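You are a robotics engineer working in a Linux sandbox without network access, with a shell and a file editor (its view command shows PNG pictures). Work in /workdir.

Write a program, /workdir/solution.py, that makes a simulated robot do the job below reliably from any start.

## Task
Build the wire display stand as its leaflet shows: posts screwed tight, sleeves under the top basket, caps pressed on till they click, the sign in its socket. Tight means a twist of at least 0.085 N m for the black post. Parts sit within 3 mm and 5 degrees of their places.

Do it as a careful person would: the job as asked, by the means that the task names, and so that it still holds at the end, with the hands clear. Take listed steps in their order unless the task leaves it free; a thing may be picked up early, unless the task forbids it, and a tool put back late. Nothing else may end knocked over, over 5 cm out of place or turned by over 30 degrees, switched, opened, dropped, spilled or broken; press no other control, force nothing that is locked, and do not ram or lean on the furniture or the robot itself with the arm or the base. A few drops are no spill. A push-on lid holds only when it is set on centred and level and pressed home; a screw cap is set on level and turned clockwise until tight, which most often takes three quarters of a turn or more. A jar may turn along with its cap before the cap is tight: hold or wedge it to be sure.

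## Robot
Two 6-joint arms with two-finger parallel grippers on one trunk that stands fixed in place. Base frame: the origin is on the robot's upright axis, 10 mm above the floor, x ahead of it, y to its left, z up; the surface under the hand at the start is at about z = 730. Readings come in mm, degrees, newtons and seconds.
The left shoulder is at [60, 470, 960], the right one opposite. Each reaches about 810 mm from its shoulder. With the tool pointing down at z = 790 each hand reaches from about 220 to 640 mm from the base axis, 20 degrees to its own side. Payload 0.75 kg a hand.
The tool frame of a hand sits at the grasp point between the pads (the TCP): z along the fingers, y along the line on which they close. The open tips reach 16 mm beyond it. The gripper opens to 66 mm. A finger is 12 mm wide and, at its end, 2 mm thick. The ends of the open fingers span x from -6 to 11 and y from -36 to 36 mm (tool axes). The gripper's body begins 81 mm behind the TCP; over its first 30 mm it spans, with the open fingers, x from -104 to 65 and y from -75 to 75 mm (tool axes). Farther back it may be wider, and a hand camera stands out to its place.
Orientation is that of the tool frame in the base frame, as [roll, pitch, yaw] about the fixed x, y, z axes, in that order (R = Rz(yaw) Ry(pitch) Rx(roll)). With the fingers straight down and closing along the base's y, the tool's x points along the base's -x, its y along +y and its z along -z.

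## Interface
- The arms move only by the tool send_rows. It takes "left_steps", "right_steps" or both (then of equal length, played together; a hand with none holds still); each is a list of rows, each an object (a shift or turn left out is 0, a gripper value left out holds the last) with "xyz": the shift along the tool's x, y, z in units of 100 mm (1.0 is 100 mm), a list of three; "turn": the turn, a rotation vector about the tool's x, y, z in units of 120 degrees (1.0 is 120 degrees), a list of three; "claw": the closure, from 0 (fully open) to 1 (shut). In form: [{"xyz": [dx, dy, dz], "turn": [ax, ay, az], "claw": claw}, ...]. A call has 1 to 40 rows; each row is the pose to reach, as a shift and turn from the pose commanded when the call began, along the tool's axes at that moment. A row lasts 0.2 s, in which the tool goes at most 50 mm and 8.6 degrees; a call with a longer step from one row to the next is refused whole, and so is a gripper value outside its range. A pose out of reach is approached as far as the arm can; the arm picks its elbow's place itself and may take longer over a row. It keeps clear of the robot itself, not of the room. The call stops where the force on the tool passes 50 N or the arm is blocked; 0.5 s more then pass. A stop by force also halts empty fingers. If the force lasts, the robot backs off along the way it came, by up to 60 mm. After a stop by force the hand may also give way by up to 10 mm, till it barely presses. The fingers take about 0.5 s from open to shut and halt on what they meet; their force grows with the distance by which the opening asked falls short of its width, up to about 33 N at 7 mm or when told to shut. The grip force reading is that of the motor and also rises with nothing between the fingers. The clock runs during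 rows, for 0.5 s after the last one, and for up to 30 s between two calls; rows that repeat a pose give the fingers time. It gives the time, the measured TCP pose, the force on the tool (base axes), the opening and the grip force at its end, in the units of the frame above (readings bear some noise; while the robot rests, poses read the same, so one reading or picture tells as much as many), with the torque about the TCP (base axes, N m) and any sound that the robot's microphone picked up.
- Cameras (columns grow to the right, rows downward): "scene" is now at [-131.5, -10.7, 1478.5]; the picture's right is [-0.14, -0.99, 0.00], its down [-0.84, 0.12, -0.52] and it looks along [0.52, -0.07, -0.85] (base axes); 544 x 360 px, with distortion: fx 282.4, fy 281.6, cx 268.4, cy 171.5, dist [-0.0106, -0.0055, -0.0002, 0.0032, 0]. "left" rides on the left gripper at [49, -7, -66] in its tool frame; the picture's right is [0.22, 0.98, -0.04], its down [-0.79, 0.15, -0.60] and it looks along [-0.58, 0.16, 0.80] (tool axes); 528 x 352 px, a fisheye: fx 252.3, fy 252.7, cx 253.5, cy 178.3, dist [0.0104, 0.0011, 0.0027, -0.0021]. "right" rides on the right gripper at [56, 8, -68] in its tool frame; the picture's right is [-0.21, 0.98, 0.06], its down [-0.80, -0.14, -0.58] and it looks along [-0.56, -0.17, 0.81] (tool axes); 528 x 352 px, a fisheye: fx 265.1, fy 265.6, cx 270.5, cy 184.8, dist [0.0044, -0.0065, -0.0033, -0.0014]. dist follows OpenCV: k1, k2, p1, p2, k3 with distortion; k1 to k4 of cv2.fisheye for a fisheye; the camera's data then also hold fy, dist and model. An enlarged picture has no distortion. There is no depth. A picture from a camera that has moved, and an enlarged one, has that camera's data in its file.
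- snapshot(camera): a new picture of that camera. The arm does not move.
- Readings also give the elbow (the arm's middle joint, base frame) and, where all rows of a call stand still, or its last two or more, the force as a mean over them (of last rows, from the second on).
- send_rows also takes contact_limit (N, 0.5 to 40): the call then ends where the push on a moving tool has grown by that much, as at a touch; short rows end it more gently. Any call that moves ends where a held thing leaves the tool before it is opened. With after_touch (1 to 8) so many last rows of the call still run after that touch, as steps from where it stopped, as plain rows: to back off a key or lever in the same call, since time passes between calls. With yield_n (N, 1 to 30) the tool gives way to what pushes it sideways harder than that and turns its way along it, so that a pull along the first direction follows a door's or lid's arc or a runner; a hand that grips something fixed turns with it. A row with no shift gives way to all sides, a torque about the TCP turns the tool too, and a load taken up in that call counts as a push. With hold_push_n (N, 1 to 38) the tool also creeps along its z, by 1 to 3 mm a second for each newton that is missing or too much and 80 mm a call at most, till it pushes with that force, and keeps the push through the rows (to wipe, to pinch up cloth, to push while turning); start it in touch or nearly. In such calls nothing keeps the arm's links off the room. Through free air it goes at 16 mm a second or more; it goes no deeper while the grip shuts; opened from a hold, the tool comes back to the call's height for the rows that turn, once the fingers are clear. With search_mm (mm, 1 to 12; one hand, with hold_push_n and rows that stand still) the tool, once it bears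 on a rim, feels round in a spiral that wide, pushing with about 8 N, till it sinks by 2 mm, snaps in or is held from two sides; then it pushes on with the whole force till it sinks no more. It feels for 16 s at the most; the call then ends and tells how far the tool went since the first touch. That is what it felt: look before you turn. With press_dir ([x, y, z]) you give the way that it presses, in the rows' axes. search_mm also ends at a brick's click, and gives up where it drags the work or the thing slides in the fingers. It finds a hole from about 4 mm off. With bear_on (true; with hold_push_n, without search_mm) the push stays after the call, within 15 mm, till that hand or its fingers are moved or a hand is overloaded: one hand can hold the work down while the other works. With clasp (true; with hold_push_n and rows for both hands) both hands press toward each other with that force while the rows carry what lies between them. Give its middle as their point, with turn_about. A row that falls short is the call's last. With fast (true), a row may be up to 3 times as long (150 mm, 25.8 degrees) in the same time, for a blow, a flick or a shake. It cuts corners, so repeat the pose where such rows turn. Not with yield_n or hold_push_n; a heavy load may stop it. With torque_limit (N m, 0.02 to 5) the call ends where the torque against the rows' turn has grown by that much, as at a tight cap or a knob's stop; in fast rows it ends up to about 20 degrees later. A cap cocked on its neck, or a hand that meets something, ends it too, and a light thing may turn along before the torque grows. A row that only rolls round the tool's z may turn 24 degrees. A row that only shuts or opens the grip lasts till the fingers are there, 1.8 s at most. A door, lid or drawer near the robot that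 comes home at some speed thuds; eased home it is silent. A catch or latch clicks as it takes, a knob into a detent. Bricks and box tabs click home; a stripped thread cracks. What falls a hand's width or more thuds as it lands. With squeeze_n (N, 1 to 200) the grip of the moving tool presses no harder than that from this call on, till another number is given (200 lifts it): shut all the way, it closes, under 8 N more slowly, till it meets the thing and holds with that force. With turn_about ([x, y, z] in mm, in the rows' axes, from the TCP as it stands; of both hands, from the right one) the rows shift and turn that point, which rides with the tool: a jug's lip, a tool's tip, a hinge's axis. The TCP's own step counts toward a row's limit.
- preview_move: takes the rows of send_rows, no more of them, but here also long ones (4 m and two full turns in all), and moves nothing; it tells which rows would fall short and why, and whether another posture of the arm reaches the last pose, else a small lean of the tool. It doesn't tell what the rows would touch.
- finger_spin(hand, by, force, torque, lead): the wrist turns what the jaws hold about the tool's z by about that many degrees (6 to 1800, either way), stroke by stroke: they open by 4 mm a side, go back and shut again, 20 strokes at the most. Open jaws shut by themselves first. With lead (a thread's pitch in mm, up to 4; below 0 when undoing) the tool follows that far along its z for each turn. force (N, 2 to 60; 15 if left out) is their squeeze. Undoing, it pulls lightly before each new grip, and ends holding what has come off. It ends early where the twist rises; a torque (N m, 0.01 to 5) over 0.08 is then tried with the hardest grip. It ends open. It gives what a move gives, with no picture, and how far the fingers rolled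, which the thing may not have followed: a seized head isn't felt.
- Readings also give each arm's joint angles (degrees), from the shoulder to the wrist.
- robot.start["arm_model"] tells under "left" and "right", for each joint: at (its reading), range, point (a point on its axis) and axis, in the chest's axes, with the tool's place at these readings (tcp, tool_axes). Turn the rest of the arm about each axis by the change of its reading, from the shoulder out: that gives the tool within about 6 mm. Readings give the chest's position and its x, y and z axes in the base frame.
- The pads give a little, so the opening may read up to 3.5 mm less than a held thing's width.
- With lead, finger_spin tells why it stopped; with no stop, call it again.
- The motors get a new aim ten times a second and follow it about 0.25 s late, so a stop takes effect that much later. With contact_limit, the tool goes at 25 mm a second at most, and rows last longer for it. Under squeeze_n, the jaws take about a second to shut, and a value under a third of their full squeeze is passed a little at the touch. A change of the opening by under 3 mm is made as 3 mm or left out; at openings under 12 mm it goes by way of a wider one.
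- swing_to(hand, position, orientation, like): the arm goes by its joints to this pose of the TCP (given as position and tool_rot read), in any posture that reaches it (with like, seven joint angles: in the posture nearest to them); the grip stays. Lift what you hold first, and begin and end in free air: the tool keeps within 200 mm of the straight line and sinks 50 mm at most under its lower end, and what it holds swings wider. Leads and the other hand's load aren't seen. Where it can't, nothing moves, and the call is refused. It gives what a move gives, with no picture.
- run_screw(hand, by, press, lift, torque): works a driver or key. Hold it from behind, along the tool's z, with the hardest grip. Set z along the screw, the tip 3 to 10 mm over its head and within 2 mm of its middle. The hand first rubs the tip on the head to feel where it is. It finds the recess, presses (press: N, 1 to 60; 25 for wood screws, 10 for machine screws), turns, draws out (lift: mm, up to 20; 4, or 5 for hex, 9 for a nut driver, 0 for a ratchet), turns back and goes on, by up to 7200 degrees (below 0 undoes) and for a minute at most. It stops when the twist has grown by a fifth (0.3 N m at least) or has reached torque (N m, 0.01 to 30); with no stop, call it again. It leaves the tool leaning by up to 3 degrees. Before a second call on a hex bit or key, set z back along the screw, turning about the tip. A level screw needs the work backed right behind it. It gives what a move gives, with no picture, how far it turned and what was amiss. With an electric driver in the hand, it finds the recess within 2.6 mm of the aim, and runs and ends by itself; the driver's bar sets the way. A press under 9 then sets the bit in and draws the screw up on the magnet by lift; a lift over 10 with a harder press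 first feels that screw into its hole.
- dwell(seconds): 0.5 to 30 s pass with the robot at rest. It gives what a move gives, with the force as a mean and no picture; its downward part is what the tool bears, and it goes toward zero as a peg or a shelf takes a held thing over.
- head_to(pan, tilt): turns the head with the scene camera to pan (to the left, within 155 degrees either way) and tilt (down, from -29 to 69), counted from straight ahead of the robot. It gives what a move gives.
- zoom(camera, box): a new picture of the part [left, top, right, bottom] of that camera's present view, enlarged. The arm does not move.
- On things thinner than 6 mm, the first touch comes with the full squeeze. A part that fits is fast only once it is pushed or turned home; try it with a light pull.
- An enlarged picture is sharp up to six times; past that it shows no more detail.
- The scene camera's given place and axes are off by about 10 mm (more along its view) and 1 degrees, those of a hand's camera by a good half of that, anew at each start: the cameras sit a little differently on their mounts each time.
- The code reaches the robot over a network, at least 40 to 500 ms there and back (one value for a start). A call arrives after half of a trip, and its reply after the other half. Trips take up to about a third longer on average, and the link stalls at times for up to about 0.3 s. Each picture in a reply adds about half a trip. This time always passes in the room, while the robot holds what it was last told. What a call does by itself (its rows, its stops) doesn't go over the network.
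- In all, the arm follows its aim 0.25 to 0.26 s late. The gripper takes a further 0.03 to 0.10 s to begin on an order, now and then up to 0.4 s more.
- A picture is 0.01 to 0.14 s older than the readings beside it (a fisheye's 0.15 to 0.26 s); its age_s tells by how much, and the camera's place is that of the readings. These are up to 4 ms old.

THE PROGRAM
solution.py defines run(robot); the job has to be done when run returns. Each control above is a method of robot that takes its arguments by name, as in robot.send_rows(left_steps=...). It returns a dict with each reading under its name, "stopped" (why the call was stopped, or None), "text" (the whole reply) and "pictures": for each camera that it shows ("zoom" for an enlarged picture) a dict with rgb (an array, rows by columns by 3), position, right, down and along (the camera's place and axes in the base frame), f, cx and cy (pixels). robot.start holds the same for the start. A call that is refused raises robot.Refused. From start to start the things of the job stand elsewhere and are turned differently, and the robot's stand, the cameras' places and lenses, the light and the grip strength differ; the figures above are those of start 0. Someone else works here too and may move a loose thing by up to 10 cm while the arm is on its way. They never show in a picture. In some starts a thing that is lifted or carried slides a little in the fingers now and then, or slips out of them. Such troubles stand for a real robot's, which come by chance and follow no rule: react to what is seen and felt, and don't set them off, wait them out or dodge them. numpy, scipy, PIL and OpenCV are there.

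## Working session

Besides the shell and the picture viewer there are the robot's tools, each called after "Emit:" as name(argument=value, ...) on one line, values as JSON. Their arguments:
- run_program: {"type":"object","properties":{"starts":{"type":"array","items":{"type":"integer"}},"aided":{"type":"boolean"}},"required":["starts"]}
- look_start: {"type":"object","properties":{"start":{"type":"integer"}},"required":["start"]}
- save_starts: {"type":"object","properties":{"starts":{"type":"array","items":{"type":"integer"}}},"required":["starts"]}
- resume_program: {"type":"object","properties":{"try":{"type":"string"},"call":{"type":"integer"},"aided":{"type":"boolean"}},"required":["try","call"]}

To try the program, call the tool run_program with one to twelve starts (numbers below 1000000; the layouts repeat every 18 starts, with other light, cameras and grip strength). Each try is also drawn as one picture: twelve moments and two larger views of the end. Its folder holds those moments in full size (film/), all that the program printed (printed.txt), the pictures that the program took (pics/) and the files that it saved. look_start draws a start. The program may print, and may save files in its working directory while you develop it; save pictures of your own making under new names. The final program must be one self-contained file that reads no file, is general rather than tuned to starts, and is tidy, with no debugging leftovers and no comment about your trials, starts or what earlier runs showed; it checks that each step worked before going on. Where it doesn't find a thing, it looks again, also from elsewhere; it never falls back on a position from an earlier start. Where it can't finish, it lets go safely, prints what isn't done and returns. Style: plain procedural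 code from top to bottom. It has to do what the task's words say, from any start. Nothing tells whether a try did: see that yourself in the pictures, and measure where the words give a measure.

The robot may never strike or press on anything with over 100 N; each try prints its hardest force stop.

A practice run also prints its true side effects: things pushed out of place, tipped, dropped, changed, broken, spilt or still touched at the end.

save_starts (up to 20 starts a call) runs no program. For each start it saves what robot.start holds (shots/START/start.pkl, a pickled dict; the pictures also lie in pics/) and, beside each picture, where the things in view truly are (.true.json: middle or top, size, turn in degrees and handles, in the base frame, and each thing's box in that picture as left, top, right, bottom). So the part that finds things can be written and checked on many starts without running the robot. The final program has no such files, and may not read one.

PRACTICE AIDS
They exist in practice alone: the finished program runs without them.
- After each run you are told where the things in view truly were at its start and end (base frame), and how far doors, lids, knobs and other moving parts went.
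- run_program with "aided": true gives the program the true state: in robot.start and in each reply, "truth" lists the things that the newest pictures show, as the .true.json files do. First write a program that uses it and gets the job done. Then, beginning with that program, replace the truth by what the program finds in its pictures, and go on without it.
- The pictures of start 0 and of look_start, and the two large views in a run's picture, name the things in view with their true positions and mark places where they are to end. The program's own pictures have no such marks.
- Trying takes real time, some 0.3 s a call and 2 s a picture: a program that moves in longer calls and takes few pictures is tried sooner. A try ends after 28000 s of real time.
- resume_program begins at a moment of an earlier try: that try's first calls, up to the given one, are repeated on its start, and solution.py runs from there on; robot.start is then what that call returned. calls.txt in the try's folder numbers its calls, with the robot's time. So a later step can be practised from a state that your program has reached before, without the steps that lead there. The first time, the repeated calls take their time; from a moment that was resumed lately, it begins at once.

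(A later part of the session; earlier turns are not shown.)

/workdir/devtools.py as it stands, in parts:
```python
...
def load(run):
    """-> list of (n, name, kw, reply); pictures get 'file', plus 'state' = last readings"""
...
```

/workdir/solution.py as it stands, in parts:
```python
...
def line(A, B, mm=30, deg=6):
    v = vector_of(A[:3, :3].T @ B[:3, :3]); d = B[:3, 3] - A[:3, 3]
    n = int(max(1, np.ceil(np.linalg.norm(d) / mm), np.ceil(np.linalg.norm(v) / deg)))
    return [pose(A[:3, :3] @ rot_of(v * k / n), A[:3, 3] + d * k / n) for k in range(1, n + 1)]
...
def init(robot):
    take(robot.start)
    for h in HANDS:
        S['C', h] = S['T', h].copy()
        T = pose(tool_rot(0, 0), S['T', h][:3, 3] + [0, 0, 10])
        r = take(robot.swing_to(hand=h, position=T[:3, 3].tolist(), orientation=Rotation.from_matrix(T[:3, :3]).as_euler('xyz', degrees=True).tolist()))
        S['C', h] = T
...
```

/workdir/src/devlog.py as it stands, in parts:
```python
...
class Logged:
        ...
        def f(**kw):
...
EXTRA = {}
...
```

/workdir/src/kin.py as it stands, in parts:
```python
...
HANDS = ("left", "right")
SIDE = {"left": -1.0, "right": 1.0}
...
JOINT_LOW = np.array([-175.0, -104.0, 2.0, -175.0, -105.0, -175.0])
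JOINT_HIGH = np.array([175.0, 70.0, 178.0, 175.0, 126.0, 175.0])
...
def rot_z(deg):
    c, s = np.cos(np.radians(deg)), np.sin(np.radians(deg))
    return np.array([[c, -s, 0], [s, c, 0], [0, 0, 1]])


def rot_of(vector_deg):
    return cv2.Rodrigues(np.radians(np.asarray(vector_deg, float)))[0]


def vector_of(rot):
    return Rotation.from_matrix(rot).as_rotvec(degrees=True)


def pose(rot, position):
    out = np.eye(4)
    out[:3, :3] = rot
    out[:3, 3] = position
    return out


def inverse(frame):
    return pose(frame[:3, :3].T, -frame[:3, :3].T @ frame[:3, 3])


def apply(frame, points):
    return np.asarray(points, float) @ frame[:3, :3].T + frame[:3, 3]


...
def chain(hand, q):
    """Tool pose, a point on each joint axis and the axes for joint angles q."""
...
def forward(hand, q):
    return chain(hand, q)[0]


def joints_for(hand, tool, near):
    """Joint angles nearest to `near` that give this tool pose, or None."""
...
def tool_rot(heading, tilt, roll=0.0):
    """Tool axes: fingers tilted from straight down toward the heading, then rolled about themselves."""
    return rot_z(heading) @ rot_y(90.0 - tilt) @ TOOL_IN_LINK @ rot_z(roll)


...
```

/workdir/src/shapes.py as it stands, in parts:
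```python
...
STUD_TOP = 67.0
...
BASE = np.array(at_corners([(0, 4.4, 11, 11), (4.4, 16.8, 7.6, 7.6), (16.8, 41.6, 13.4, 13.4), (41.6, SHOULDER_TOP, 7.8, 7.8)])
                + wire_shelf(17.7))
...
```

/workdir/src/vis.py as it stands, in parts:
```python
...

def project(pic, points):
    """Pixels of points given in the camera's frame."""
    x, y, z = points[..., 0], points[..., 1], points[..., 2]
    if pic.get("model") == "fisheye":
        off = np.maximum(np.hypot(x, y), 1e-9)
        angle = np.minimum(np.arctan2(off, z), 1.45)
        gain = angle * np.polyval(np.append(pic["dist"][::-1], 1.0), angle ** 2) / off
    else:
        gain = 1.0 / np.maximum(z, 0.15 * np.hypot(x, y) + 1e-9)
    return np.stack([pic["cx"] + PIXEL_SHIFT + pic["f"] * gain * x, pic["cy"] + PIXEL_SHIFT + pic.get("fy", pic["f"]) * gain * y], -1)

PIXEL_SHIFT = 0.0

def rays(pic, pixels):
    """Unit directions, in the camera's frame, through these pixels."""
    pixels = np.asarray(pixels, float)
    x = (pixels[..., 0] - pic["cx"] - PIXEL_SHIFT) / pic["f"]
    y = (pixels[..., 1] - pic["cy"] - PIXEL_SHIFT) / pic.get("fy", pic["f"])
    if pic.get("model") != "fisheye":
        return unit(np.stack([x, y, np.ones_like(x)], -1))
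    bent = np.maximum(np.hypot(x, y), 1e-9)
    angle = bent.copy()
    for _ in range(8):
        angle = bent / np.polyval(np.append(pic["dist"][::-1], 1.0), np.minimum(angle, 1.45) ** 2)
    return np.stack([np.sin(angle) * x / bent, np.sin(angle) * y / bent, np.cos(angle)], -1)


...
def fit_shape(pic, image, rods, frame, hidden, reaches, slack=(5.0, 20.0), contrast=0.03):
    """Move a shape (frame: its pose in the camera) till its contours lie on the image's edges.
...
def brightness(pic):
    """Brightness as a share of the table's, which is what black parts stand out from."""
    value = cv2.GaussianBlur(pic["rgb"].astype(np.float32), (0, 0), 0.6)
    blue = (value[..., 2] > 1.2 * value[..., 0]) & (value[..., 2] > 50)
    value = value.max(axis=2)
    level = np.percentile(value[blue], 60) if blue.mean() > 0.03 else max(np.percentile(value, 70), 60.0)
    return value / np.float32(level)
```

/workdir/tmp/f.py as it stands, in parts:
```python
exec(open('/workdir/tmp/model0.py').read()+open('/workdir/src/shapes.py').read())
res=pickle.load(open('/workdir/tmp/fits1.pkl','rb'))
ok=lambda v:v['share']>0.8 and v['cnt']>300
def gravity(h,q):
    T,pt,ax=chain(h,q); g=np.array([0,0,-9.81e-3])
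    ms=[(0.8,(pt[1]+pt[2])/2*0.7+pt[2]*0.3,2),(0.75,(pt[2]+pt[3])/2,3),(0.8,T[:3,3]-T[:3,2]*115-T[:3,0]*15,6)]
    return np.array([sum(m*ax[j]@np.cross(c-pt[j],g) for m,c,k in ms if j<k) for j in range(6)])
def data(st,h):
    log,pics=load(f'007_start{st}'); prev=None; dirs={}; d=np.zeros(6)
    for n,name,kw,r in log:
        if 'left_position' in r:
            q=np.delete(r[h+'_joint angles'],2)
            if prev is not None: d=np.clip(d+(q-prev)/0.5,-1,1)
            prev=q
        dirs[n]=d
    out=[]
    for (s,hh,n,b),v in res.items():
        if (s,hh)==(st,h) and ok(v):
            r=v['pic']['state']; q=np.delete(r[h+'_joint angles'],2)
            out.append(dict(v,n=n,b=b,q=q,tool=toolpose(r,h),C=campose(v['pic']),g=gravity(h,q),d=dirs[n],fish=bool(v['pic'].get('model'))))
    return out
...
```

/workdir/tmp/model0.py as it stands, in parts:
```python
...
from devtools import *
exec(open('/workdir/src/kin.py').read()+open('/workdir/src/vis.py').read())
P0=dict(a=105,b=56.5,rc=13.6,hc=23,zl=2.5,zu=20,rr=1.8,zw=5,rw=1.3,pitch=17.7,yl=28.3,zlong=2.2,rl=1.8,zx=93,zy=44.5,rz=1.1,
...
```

```bash
cd /workdir && export OMP_NUM_THREADS=1
cat > tmp/d2.py <<'EOF'
__name__='x'
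exec(open('/workdir/tmp/f.py').read().replace("res=pickle","#"))
D=[];S=[];G=[]
for st in (0,1,3,6):
  log,pics=load(f'007_start{st}')
  for h in HANDS:
    prev=None
    for n,name,kw,r in log:
        if name=='swing_to' and kw['hand']==h and 'refused' not in r:
            qc=np.delete(kw['like'],2); q=np.delete(r[h+'_joint angles'],2)
            if prev is not None: D.append(q-qc);G.append(gravity(h,q));S.append(qc-prev)
            prev=qc
D,S,G=map(np.array,(D,S,G))
for j in(1,2,4):
    for s in(1,-1):
        m=S[:,j]*s>3; c=np.polyfit(G[m,j],D[m,j],1); print(j,s,c,np.std(D[m,j]-np.polyval(c,G[m,j])).round(2),G[m,j].min().round(1),G[m,j].max().round(1))
EOF
python3 tmp/d2.py
cat > src/motion.py <<'EOF'


# ---------------------------------------------------------------- reading and moving the arms

STIFFNESS = np.radians([80.0, 265.0, 227.0, 78.0, 37.0, 10.4])


class Trouble(Exception):
    """A step that could not be done."""


def gravity_torques(hand, q):
    tool, points, axes = chain(hand, q)
    masses = ((0.8, 0.35 * points[1] + 0.65 * points[2], 2), (0.75, (points[2] + points[3]) / 2, 3),
              (0.8, apply(tool, [-15.0, 0.0, -115.0]), 6))
    return sum(-9.81e-3 * kg * np.cross(axes, centre - points)[:, 2] * (np.arange(6) < joints)
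               for kg, centre, joints in masses)


def jacobian(hand, q, point=(0.0, 0.0, 0.0)):
    """Tool pose, and the shift (mm) of a point on the tool and its turn (degrees) for a degree of each joint."""
    tool, points, axes = chain(hand, q)
    return tool, np.vstack([np.radians(np.cross(axes, apply(tool, point) - points)).T, axes.T])


def pose_gap(goal, tool, point=(0.0, 0.0, 0.0)):
    return np.append(apply(goal, point) - apply(tool, point), vector_of(goal[:3, :3] @ tool[:3, :3].T))


def note_readings(job, reply):
    """Keep both arms' readings; the pose reading sharpens the coarser joint readings."""
    if "left_position" not in reply:
        return reply
    for hand in HANDS:
        arm = job[hand]
        read = pose(Rotation.from_euler("xyz", reply[hand + "_tool_rot"], degrees=True).as_matrix(),
                    reply[hand + "_position"])
        q = np.delete(np.array(reply[hand + "_joint angles"], float), 2)
        tool, slopes = jacobian(hand, q)
        weight = np.array([1, 1, 1, 2, 2, 2.0])
        q += np.linalg.lstsq(np.vstack([slopes * weight[:, None], 2 * np.eye(6)]),
                             np.append(pose_gap(read, tool) * weight, np.zeros(6)), rcond=None)[0]
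        arm["way"] = np.clip(arm["way"] + (q - arm.get("q", q)) / 0.25, -1, 1)
        arm.update(q=q, read=read, width=reply[hand + "_width"], force=np.array(reply[hand + "_wrist_force"]),
                   torque=np.array(reply[hand + "_ft_torque"]))
    return reply


def joint_errors(errors, torques, way):
    """By how much the joints truly differ from their readings: offset, give under load and play."""
    return errors[:6] + errors[6:12] * torques + errors[12:18] * way


def true_joints(job, hand):
    arm = job[hand]
    return arm["q"] + joint_errors(arm["errors"], gravity_torques(hand, arm["q"]), arm["way"])


def true_tool(job, hand):
    return forward(hand, true_joints(job, hand))


def command_for(job, hand, q, way):
    """The joint command that leaves the joints truly at q when they arrive going this way."""
    arm = job[hand]
    torques = gravity_torques(hand, q)
    sag = np.array([0, 0.12, 0.14, 0, 0.25, 0]) * torques
    friction = np.array([0.18, 0.15, 0.15, 0.18, 0.22, 0.2]) + np.array([0, 0.07, 0.09, 0, 0, 0]) * np.abs(torques)
    lag = sag + arm["sag"] - way * (friction + arm["friction"])
    return q - joint_errors(arm["errors"], torques, np.where(way, way, arm["way"])) - lag


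def solve_near(hand, goal, q, point=(0.0, 0.0, 0.0), weights=(3.0, 3.0, 3.0)):
    """Joint angles close to q that bring a point of the tool to its place at the goal pose."""
    weight = np.append(np.ones(3), weights)
    start, q = q, q.copy()
    for _ in range(12):
        tool, slopes = jacobian(hand, q, point)
        step = np.linalg.lstsq(np.vstack([slopes * weight[:, None], 0.15 * np.eye(6)]),
                               np.append(pose_gap(goal, tool, point) * weight, 0.15 * (start - q)), rcond=None)[0]
        q = np.clip(q + step / max(1.0, np.abs(step).max() / 15), REACH_LOW, REACH_HIGH)
        if np.abs(step).max() < 0.005:
            break
    return q

REACH_LOW = np.array([-170.0, -100.0, 16.0, -172.0, -100.0, -172.0])
REACH_HIGH = np.array([170.0, 68.0, 175.0, 172.0, 123.0, 172.0])

def between(first, last, share):
    turn = vector_of(first[:3, :3].T @ last[:3, :3])
    return pose(first[:3, :3] @ rot_of(turn * share), first[:3, 3] + share * (last[:3, 3] - first[:3, 3]))


def straight_joints(hand, q, goal, step, point=(0.0, 0.0, 0.0), weights=(3.0, 3.0, 3.0)):
    """Joint angles along the straight way from q to the goal pose, step mm apart."""
    first = forward(hand, q)
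    gap = pose_gap(goal, first)
    count = int(max(1, np.ceil(np.linalg.norm(gap[:3]) / step), np.ceil(np.linalg.norm(gap[3:]) / 5.0)))
    path = []
    for k in range(1, count + 1):
        q = solve_near(hand, between(first, goal, k / count), q, point, weights)
        path.append(q)
    return path


def guess_command(job, hand):
    """After a stop the command is no longer known; take it from where the arm rests."""
    arm = job[hand]
    arm["aim"] = command_for(job, hand, true_joints(job, hand), np.zeros(6))
    arm["sure"] = False


def play(job, hand, commands, opening=None, **options):
    """Send joint commands as rows. Tells whether all were played."""
    arm = job[hand]
    commands = list(commands)
    filled, last = [], arm["aim"]
    for q in commands:
        gap = pose_gap(forward(hand, q), forward(hand, last))
        count = int(max(1, np.ceil(np.linalg.norm(gap[:3]) / 42), np.ceil(np.linalg.norm(gap[3:]) / 7.5)))
        filled += [last + (q - last) * k / count for k in range(1, count + 1)]
        last = q
    for at in range(0, len(filled), 40):
        back = inverse(forward(hand, arm["aim"]))
        rows = []
        for q in filled[at:at + 40]:
            shift = back @ forward(hand, q)
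            rows.append({"xyz": (shift[:3, 3] / 100).tolist(), "turn": (vector_of(shift[:3, :3]) / 120).tolist()})
            if opening is not None:
                rows[-1]["claw"] = float(np.clip(1 - opening / 66.0, 0, 1))
        reply = note_readings(job, job["robot"].send_rows(**{hand + "_steps": rows}, **options))
        arm["aim"] = filled[at:at + 40][-1]
        arm["reply"] = reply
        if reply["stopped"] or any("out of reach" in key for key in reply):
            print("stop", reply["stopped"], [v for k, v in reply.items() if "out of reach" in k])
            guess_command(job, hand)
            return False
    return True


def follow(job, hand, path, learn=True, **options):
    """Lead the true joints along a path, allowing for sag and friction, and learn from where they end."""
    arm = job[hand]
    last, commands = true_joints(job, hand), []
    for q in path:
        way = np.sign(q - last) * (np.abs(q - last) > 0.015)
        commands.append(command_for(job, hand, q, way))
        last = q
    done = play(job, hand, commands + commands[-1:] * (len(commands) > 1), **options)
    if done and learn:
        miss = np.clip(true_joints(job, hand) - last, -0.8, 0.8) * [1, 1, 1, 0, 1, 0] * np.abs(way)
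        arm["sag"] = np.clip(arm["sag"] + 0.4 * miss, -1.5, 1.5)
        arm["friction"] = np.clip(arm["friction"] - 0.2 * miss * way, -0.15, 0.4)
    return done


def glide(job, hand, goal, step=12.0, point=(0.0, 0.0, 0.0), weights=(3.0, 3.0, 3.0), **options):
    """Move the true tool along a straight line."""
    return follow(job, hand, straight_joints(hand, true_joints(job, hand), goal, step, point, weights), **options)


def settle(job, hand, goal, point=(0.0, 0.0, 0.0), within=0.5, tries=6, weights=(3.0, 3.0, 3.0)):
    """Creep till a point of the tool stands where the goal pose puts it. Returns the sideways miss."""
    for attempt in range(tries + 1):
        q = true_joints(job, hand)
        tool, slopes = jacobian(hand, q, point)
        gap = pose_gap(goal, tool, point)
        level = np.linalg.norm(gap[3:] * weights) < 2.4
        if attempt == tries or (np.hypot(*gap[:2]) < within and abs(gap[2]) < 0.6 + within and (level or attempt > 1)):
            return np.hypot(*gap[:2])
        if level or attempt > 1:
            step = np.linalg.lstsq(np.vstack([slopes[:3, :3] * [[1], [1], [0.4]], 0.3 * np.eye(3)]),
                                   np.append(gap[:3] * [1, 1, 0.4], np.zeros(3)), rcond=None)[0]
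            follow(job, hand, [q + np.append(step, np.zeros(3))])
        else:
            follow(job, hand, [solve_near(hand, goal, q, point, weights)])


def swing(job, hand, q):
    """Go by the joints to the true angles q."""
    arm = job[hand]
    command = np.clip(command_for(job, hand, q, np.sign(q - true_joints(job, hand))), JOINT_LOW + 1, JOINT_HIGH - 1)
    goal = forward(hand, command)
    reply = note_readings(job, job["robot"].swing_to(
        hand=hand, position=goal[:3, 3].tolist(), like=np.insert(command, 2, 0.0).tolist(),
        orientation=Rotation.from_matrix(goal[:3, :3]).as_euler("xyz", degrees=True).tolist()))
    arm.update(aim=command, sure=True)
    if reply["stopped"]:
        guess_command(job, hand)
    return not reply["stopped"]


def set_grip(job, hand, opening, squeeze=200):
    play(job, hand, [job[hand]["aim"]] * 2, opening, squeeze_n=squeeze)
    return job[hand]["width"]


def new_job(robot):
    job = {"robot": robot}
    for hand in HANDS:
        job[hand] = {"way": np.zeros(6), "errors": np.zeros(18), "sag": np.zeros(6), "friction": np.zeros(6)}
    note_readings(job, robot.start)
    for hand in HANDS:
        guess_command(job, hand)
        pic = robot.start["pictures"][hand]
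        axes = Rotation.from_matrix(np.array([pic["right"], pic["down"], pic["along"]]).T).as_matrix()
        job[hand]["mount"] = inverse(job[hand]["read"]) @ pose(axes, pic["position"])
        job[hand]["lens"] = pic
    return job
EOF
python3 - <<'EOF'
s=open('/workdir/src/vis.py').read()
s=s.replace('''    return np.stack([pic["cx"] + PIXEL_SHIFT + pic["f"] * gain * x, pic["cy"] + PIXEL_SHIFT + pic.get("fy", pic["f"]) * gain * y], -1)

PIXEL_SHIFT = 0.0
''','''    return np.stack([pic["f"] * gain * x, pic.get("fy", pic["f"]) * gain * y], -1) + middle_pixel(pic)

''').replace('''    pixels = np.asarray(pixels, float)
    x = (pixels[..., 0] - pic["cx"] - PIXEL_SHIFT) / pic["f"]
    y = (pixels[..., 1] - pic["cy"] - PIXEL_SHIFT) / pic.get("fy", pic["f"])
''','''    pixels = np.asarray(pixels, float) - middle_pixel(pic)
    x, y = pixels[..., 0] / pic["f"], pixels[..., 1] / pic.get("fy", pic["f"])
''').replace('''def project(pic''','''def middle_pixel(pic):
    return np.array([pic["cx"], pic["cy"]]) - (0.75 if pic.get("model") == "fisheye" else 0.5)


def project(pic''',1)
open('/workdir/src/vis.py','w').write(s)
EOF
cat > exp/m1.py <<'EOF'

np.set_printoptions(suppress=True,precision=2,linewidth=200)
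CAL={'left':([0.18,2.36,-2.82,-4.48,3.06,4.12],[0.07,-0.33,0.68,-0.21,-1.0,3.6]),'right':([-0.53,0.55,0.6,5.12,-12.81,-5.15],[0.02,-0.8,0.83,0.69,-1.58,0])}
Z6=np.zeros(6)
def setup(robot):
    job=new_job(robot)
    for h in HANDS:
        m,o=CAL[h]; job[h]['errors'][:6]=o
        job[h]['mount']=pose(rot_z(-SIDE[h]*o[5]),[0,0,0])@job[h]['mount']@pose(rot_of(m[:3]),m[3:])
    EXTRA['cams']={}
    return job
def zoom_on(job,h,X,half):
    C=true_tool(job,h)@job[h]['mount']
    u,v=project(job[h]['lens'],apply(inverse(C),X))
    u = float(np.clip(u, half, 528 - half)); v = float(np.clip(v, half, 352 - half))
    p=job['robot'].zoom(camera=h, box=[int(u - half), int(v - half), int(u + half), int(v + half)])['pictures']['zoom']
    EXTRA['cams'][job['robot'].n]=(C,true_tool(job,h),job[h]['width']); p['pose']=C
    return p
def head(job,X,half=30):
    c=np.array([[0.0854,-0.9963,0],[-0.5727,-0.0491,-0.8183],[0.8153,0.0699,-0.5748]])@(np.array(X)-[-107,8.6,1515])
    u,v=268.4+282.4*c[0]/c[2],171.5+282*c[1]/c[2]
    job['robot'].zoom(camera='scene',box=[int(u-1.5*half),int(v-half),int(u+1.5*half),int(v+half)])
def tell(job,*names):
    print(job['robot'].n,*[(t['name'][-5:],[int(c) for c in t['centre']],t['yaw'],t['tilt']) for n,X in names for t in job['robot'].truth if n in t['name'] and np.hypot(*(np.array(t['centre'])-X)[:2])<25])
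def extra(r): return {k:v for k,v in r.items() if k not in('text','t','truth','pictures','chest position','chest axes','head pan, tilt') and not k.startswith(('left_','right_')) and 'allow' not in k and v is not None}
def at(T,d): return pose(T[:3,:3],T[:3,3]+d)
EOF
cat > exp/e6.py <<'EOF'

def run(robot):
    job=setup(robot); h='left'; sc=0.959
    robot.head_to(pan=5,tilt=35)
    swing(job,'right',joints_for('right',pose(tool_rot(50,50),[360,-60,880]),Z6))
    B=pose(rot_z(-95),[617,105,730.3])
    G=pose(tool_rot(-18,0),[475+2.5,332-0.8,873])
    set_grip(job,h,40)
    swing(job,h,joints_for(h,at(G,[0,0,60]),Z6)); zoom_on(job,h,[475,332,850],70)
    glide(job,h,G,8); print('settle',settle(job,h,G),robot.n); zoom_on(job,h,[475,332,850],90)
    print('w',set_grip(job,h,0)); zoom_on(job,h,[475,332,850],90)
    glide(job,h,at(G,[0,0,75]),5); zoom_on(job,h,[475,332,850+75],90)
    glide(job,h,at(G,[0,-80,75]),10)
    stud=apply(B,[-110*sc,-60*sc,STUD_TOP*sc]); tip=np.array([2.5,0,139.0])
    R=tool_rot(-26,0)
    def over(dz,dx=0): return pose(R,stud+[dx,0,dz]-R@tip)
    glide(job,h,over(14),8,tip); settle(job,h,over(8),tip)
    p=zoom_on(job,h,stud+[30,-50,0],100)
    T,sh,cnt,_=fit_shape(p,brightness(p),BASE*sc,inverse(p['pose'])@B,np.zeros((528,528),np.uint8),[5,3,2,1.5,1.5]); B=p['pose']@T
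    s2=apply(B,[-110*sc,-60*sc,STUD_TOP*sc]); print('fit',round(sh,2),cnt,s2-stud); stud=s2
    print('settle',settle(job,h,over(3),tip),robot.n)
    def see():
        zoom_on(job,'right',stud,25); head(job,stud+[0,0,20]); tell(job,('post',stud),('base',B[:3,3])); print('   tip',apply(true_tool(job,h),tip)-stud,job[h]['force'],job[h]['torque'],job[h]['q'][5].round())
    zoom_on(job,h,stud,35); see()
    glide(job,h,over(-4),1.5,tip,learn=False); see()
    glide(job,h,over(-12),2,tip,learn=False); see()
    for k in range(4):
        r=note_readings(job,robot.finger_spin(hand=h,by=540,force=15,torque=0.15,lead=1.25)); print(r['t'],extra(r)); see()
EOF
cat src/kin.py src/vis.py src/shapes.py src/motion.py exp/m1.py exp/e6.py src/devlog.py > solution.py
```

```text
1 1 [ 0.04 -0.01] 0.13 4.0 9.3
1 -1 [0.21 0.41] 0.09 2.7 8.6
2 1 [ 0.09 -0.32] 0.17 2.5 3.7
2 -1 [0.15 0.41] 0.25 3.2 3.8
4 1 [ 0.78 -0.34] 0.23 0.0 0.5
4 -1 [0.35 0.25] 0.21 -0.0 0.5
```

Emit:
run_program(starts=[0], aided=true)

```text
start 0: the program ran to its end; ended at 80 s after 51 calls; force stops 0; side effects: rack post was dropped, not set down; picture: runs/011_start0/film.png
truly, at the start (base frame, mm): stand base middle [617.0, 105.0, 762.0], turned -95.0 degrees; top basket middle [435.0, 87.0, 742.0], turned -96.0 degrees; price sign middle [579.0, -163.0, 771.0], turned -92.0 degrees; tapered sleeve middle [393.0, -238.0, 743.0], turned 59.0 degrees; tapered sleeve middle [489.0, -248.0, 743.0], turned 120.0 degrees; tapered sleeve middle [657.0, -83.0, 743.0], turned -72.0 degrees; black post middle [475.0, 332.0, 806.0], turned 163.0 degrees; post cap middle [369.0, -109.0, 738.0], turned 70.0 degrees; black post middle [525.0, 315.0, 806.0], turned -45.0 degrees; post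 cap middle [382.0, -177.0, 738.0], turned 98.0 degrees; black post middle [575.0, 298.0, 806.0], turned -35.0 degrees; post cap middle [317.0, 27.0, 738.0], turned 90.0 degrees; black post middle [625.0, 280.0, 806.0], turned -4.0 degrees; post cap middle [490.0, -79.0, 738.0], turned 46.0 degrees; post holder middle [550.0, 306.0, 746.0], turned -109.0 degrees; cork parts board middle [500.0, -160.0, 739.0], turned -92.0 degrees
truly, at the end (base frame, mm): stand base middle [617.0, 105.0, 762.0], turned -95.0 degrees; top basket middle [435.0, 87.0, 742.0], turned -96.0 degrees; price sign middle [579.0, -163.0, 771.0], turned -92.0 degrees; tapered sleeve middle [393.0, -238.0, 743.0], turned 59.0 degrees; tapered sleeve middle [489.0, -248.0, 743.0], turned 120.0 degrees; tapered sleeve middle [657.0, -83.0, 743.0], turned -72.0 degrees; tapered sleeve middle [645.0, -197.0, 743.0], turned -69.0 degrees; black post middle [472.0, 231.0, 740.0], turned 80.0 degrees; post cap middle [369.0, -109.0, 738.0], turned 70.0 degrees; black post middle [525.0, 315.0, 806.0], turned -45.0 degrees; post cap middle [382.0, -177.0, 738.0], turned 98.0 degrees; black post middle [575.0, 298.0, 806.0], turned -35.0 degrees; post cap middle [317.0, 27.0, 738.0], turned 90.0 degrees; black post middle [625.0, 280.0, 806.0], turned -4.0 degrees; post cap middle [490.0, -79.0, 738.0], turned 46.0 degrees; post holder middle [550.0, 306.0, 746.0], turned -109.0 degrees
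settle 0.3999097360955944 10
w 13.9
fit 0.45 677 [0.03 1.57 0.88]
settle 2.53878889429182 30
33 (' post', [569, 216, 872], 155.0, 1) (' base', [617, 105, 762], -95.0, 0)
   tip [ 2.34 -0.99  4.1 ] [18.1 -8.6  2.2] [0.11 0.2  0.02] -3.0
36 (' post', [571, 215, 867], 155.0, 1) (' base', [617, 105, 762], -95.0, 0)
   tip [ 4.44 -2.08 -0.36] [-14.5   6.8   1.1] [ 0.07 -0.05  0.03] -3.0
39 (' post', [573, 214, 867], 155.0, 2) (' base', [617, 105, 762], -95.0, 0)
   tip [ 6.96 -3.46 -0.44] [15.2 -7.6  6.8] [0.21 0.3  0.02] -3.0
68.5 {'stopped': 'the grip shut on nothing', 'fingers rolled': 150.0, 'strokes': 2}
42 (' base', [617, 105, 762], -95.0, 0)
   tip [-2.89 -0.21  4.39] [-1.8  0.4  0.9] [-0.06  0.1   0.  ] -175.0
71.8 {'stopped': 'the jaws are shut, and hold nothing', 'fingers rolled': 0.0, 'strokes': 0}
45 (' base', [617, 105, 762], -95.0, 0)
   tip [-2.89 -0.21  4.39] [-1.4  0.9  1.3] [-0.03  0.09  0.  ] -175.0
75.2 {'stopped': 'the jaws are shut, and hold nothing', 'fingers rolled': 0.0, 'strokes': 0}
48 (' base', [617, 105, 762], -95.0, 0)
   tip [-2.89 -0.21  4.39] [-1.3  0.2 -0.1] [0.   0.11 0.  ] -175.0
78.5 {'stopped': 'the jaws are shut, and hold nothing', 'fingers rolled': 0.0, 'strokes': 0}
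51 (' base', [617, 105, 762], -95.0, 0)
   tip [-2.89 -0.21  4.39] [-0.7  1.2  0.4] [-0.04  0.13 -0.01] -175.0
real 73 s, cpu 0 s, calls 51
```

```bash
cd /workdir && ls && wc -l src/* exp/*
```

```text
devtools.py
exp
pics
runs
sheet.py
shots
solution.py
src
start0
tmp
tools_log.py
   35 src/devlog.py
  116 src/kin.py
  209 src/motion.py
   29 src/shapes.py
  203 src/vis.py
   30 exp/e1.py
   20 exp/e2.py
   30 exp/e3.py
   24 exp/e4.py
   25 exp/e5.py
   28 exp/e6.py
   44 exp/m0.py
   26 exp/m1.py
  819 total
```

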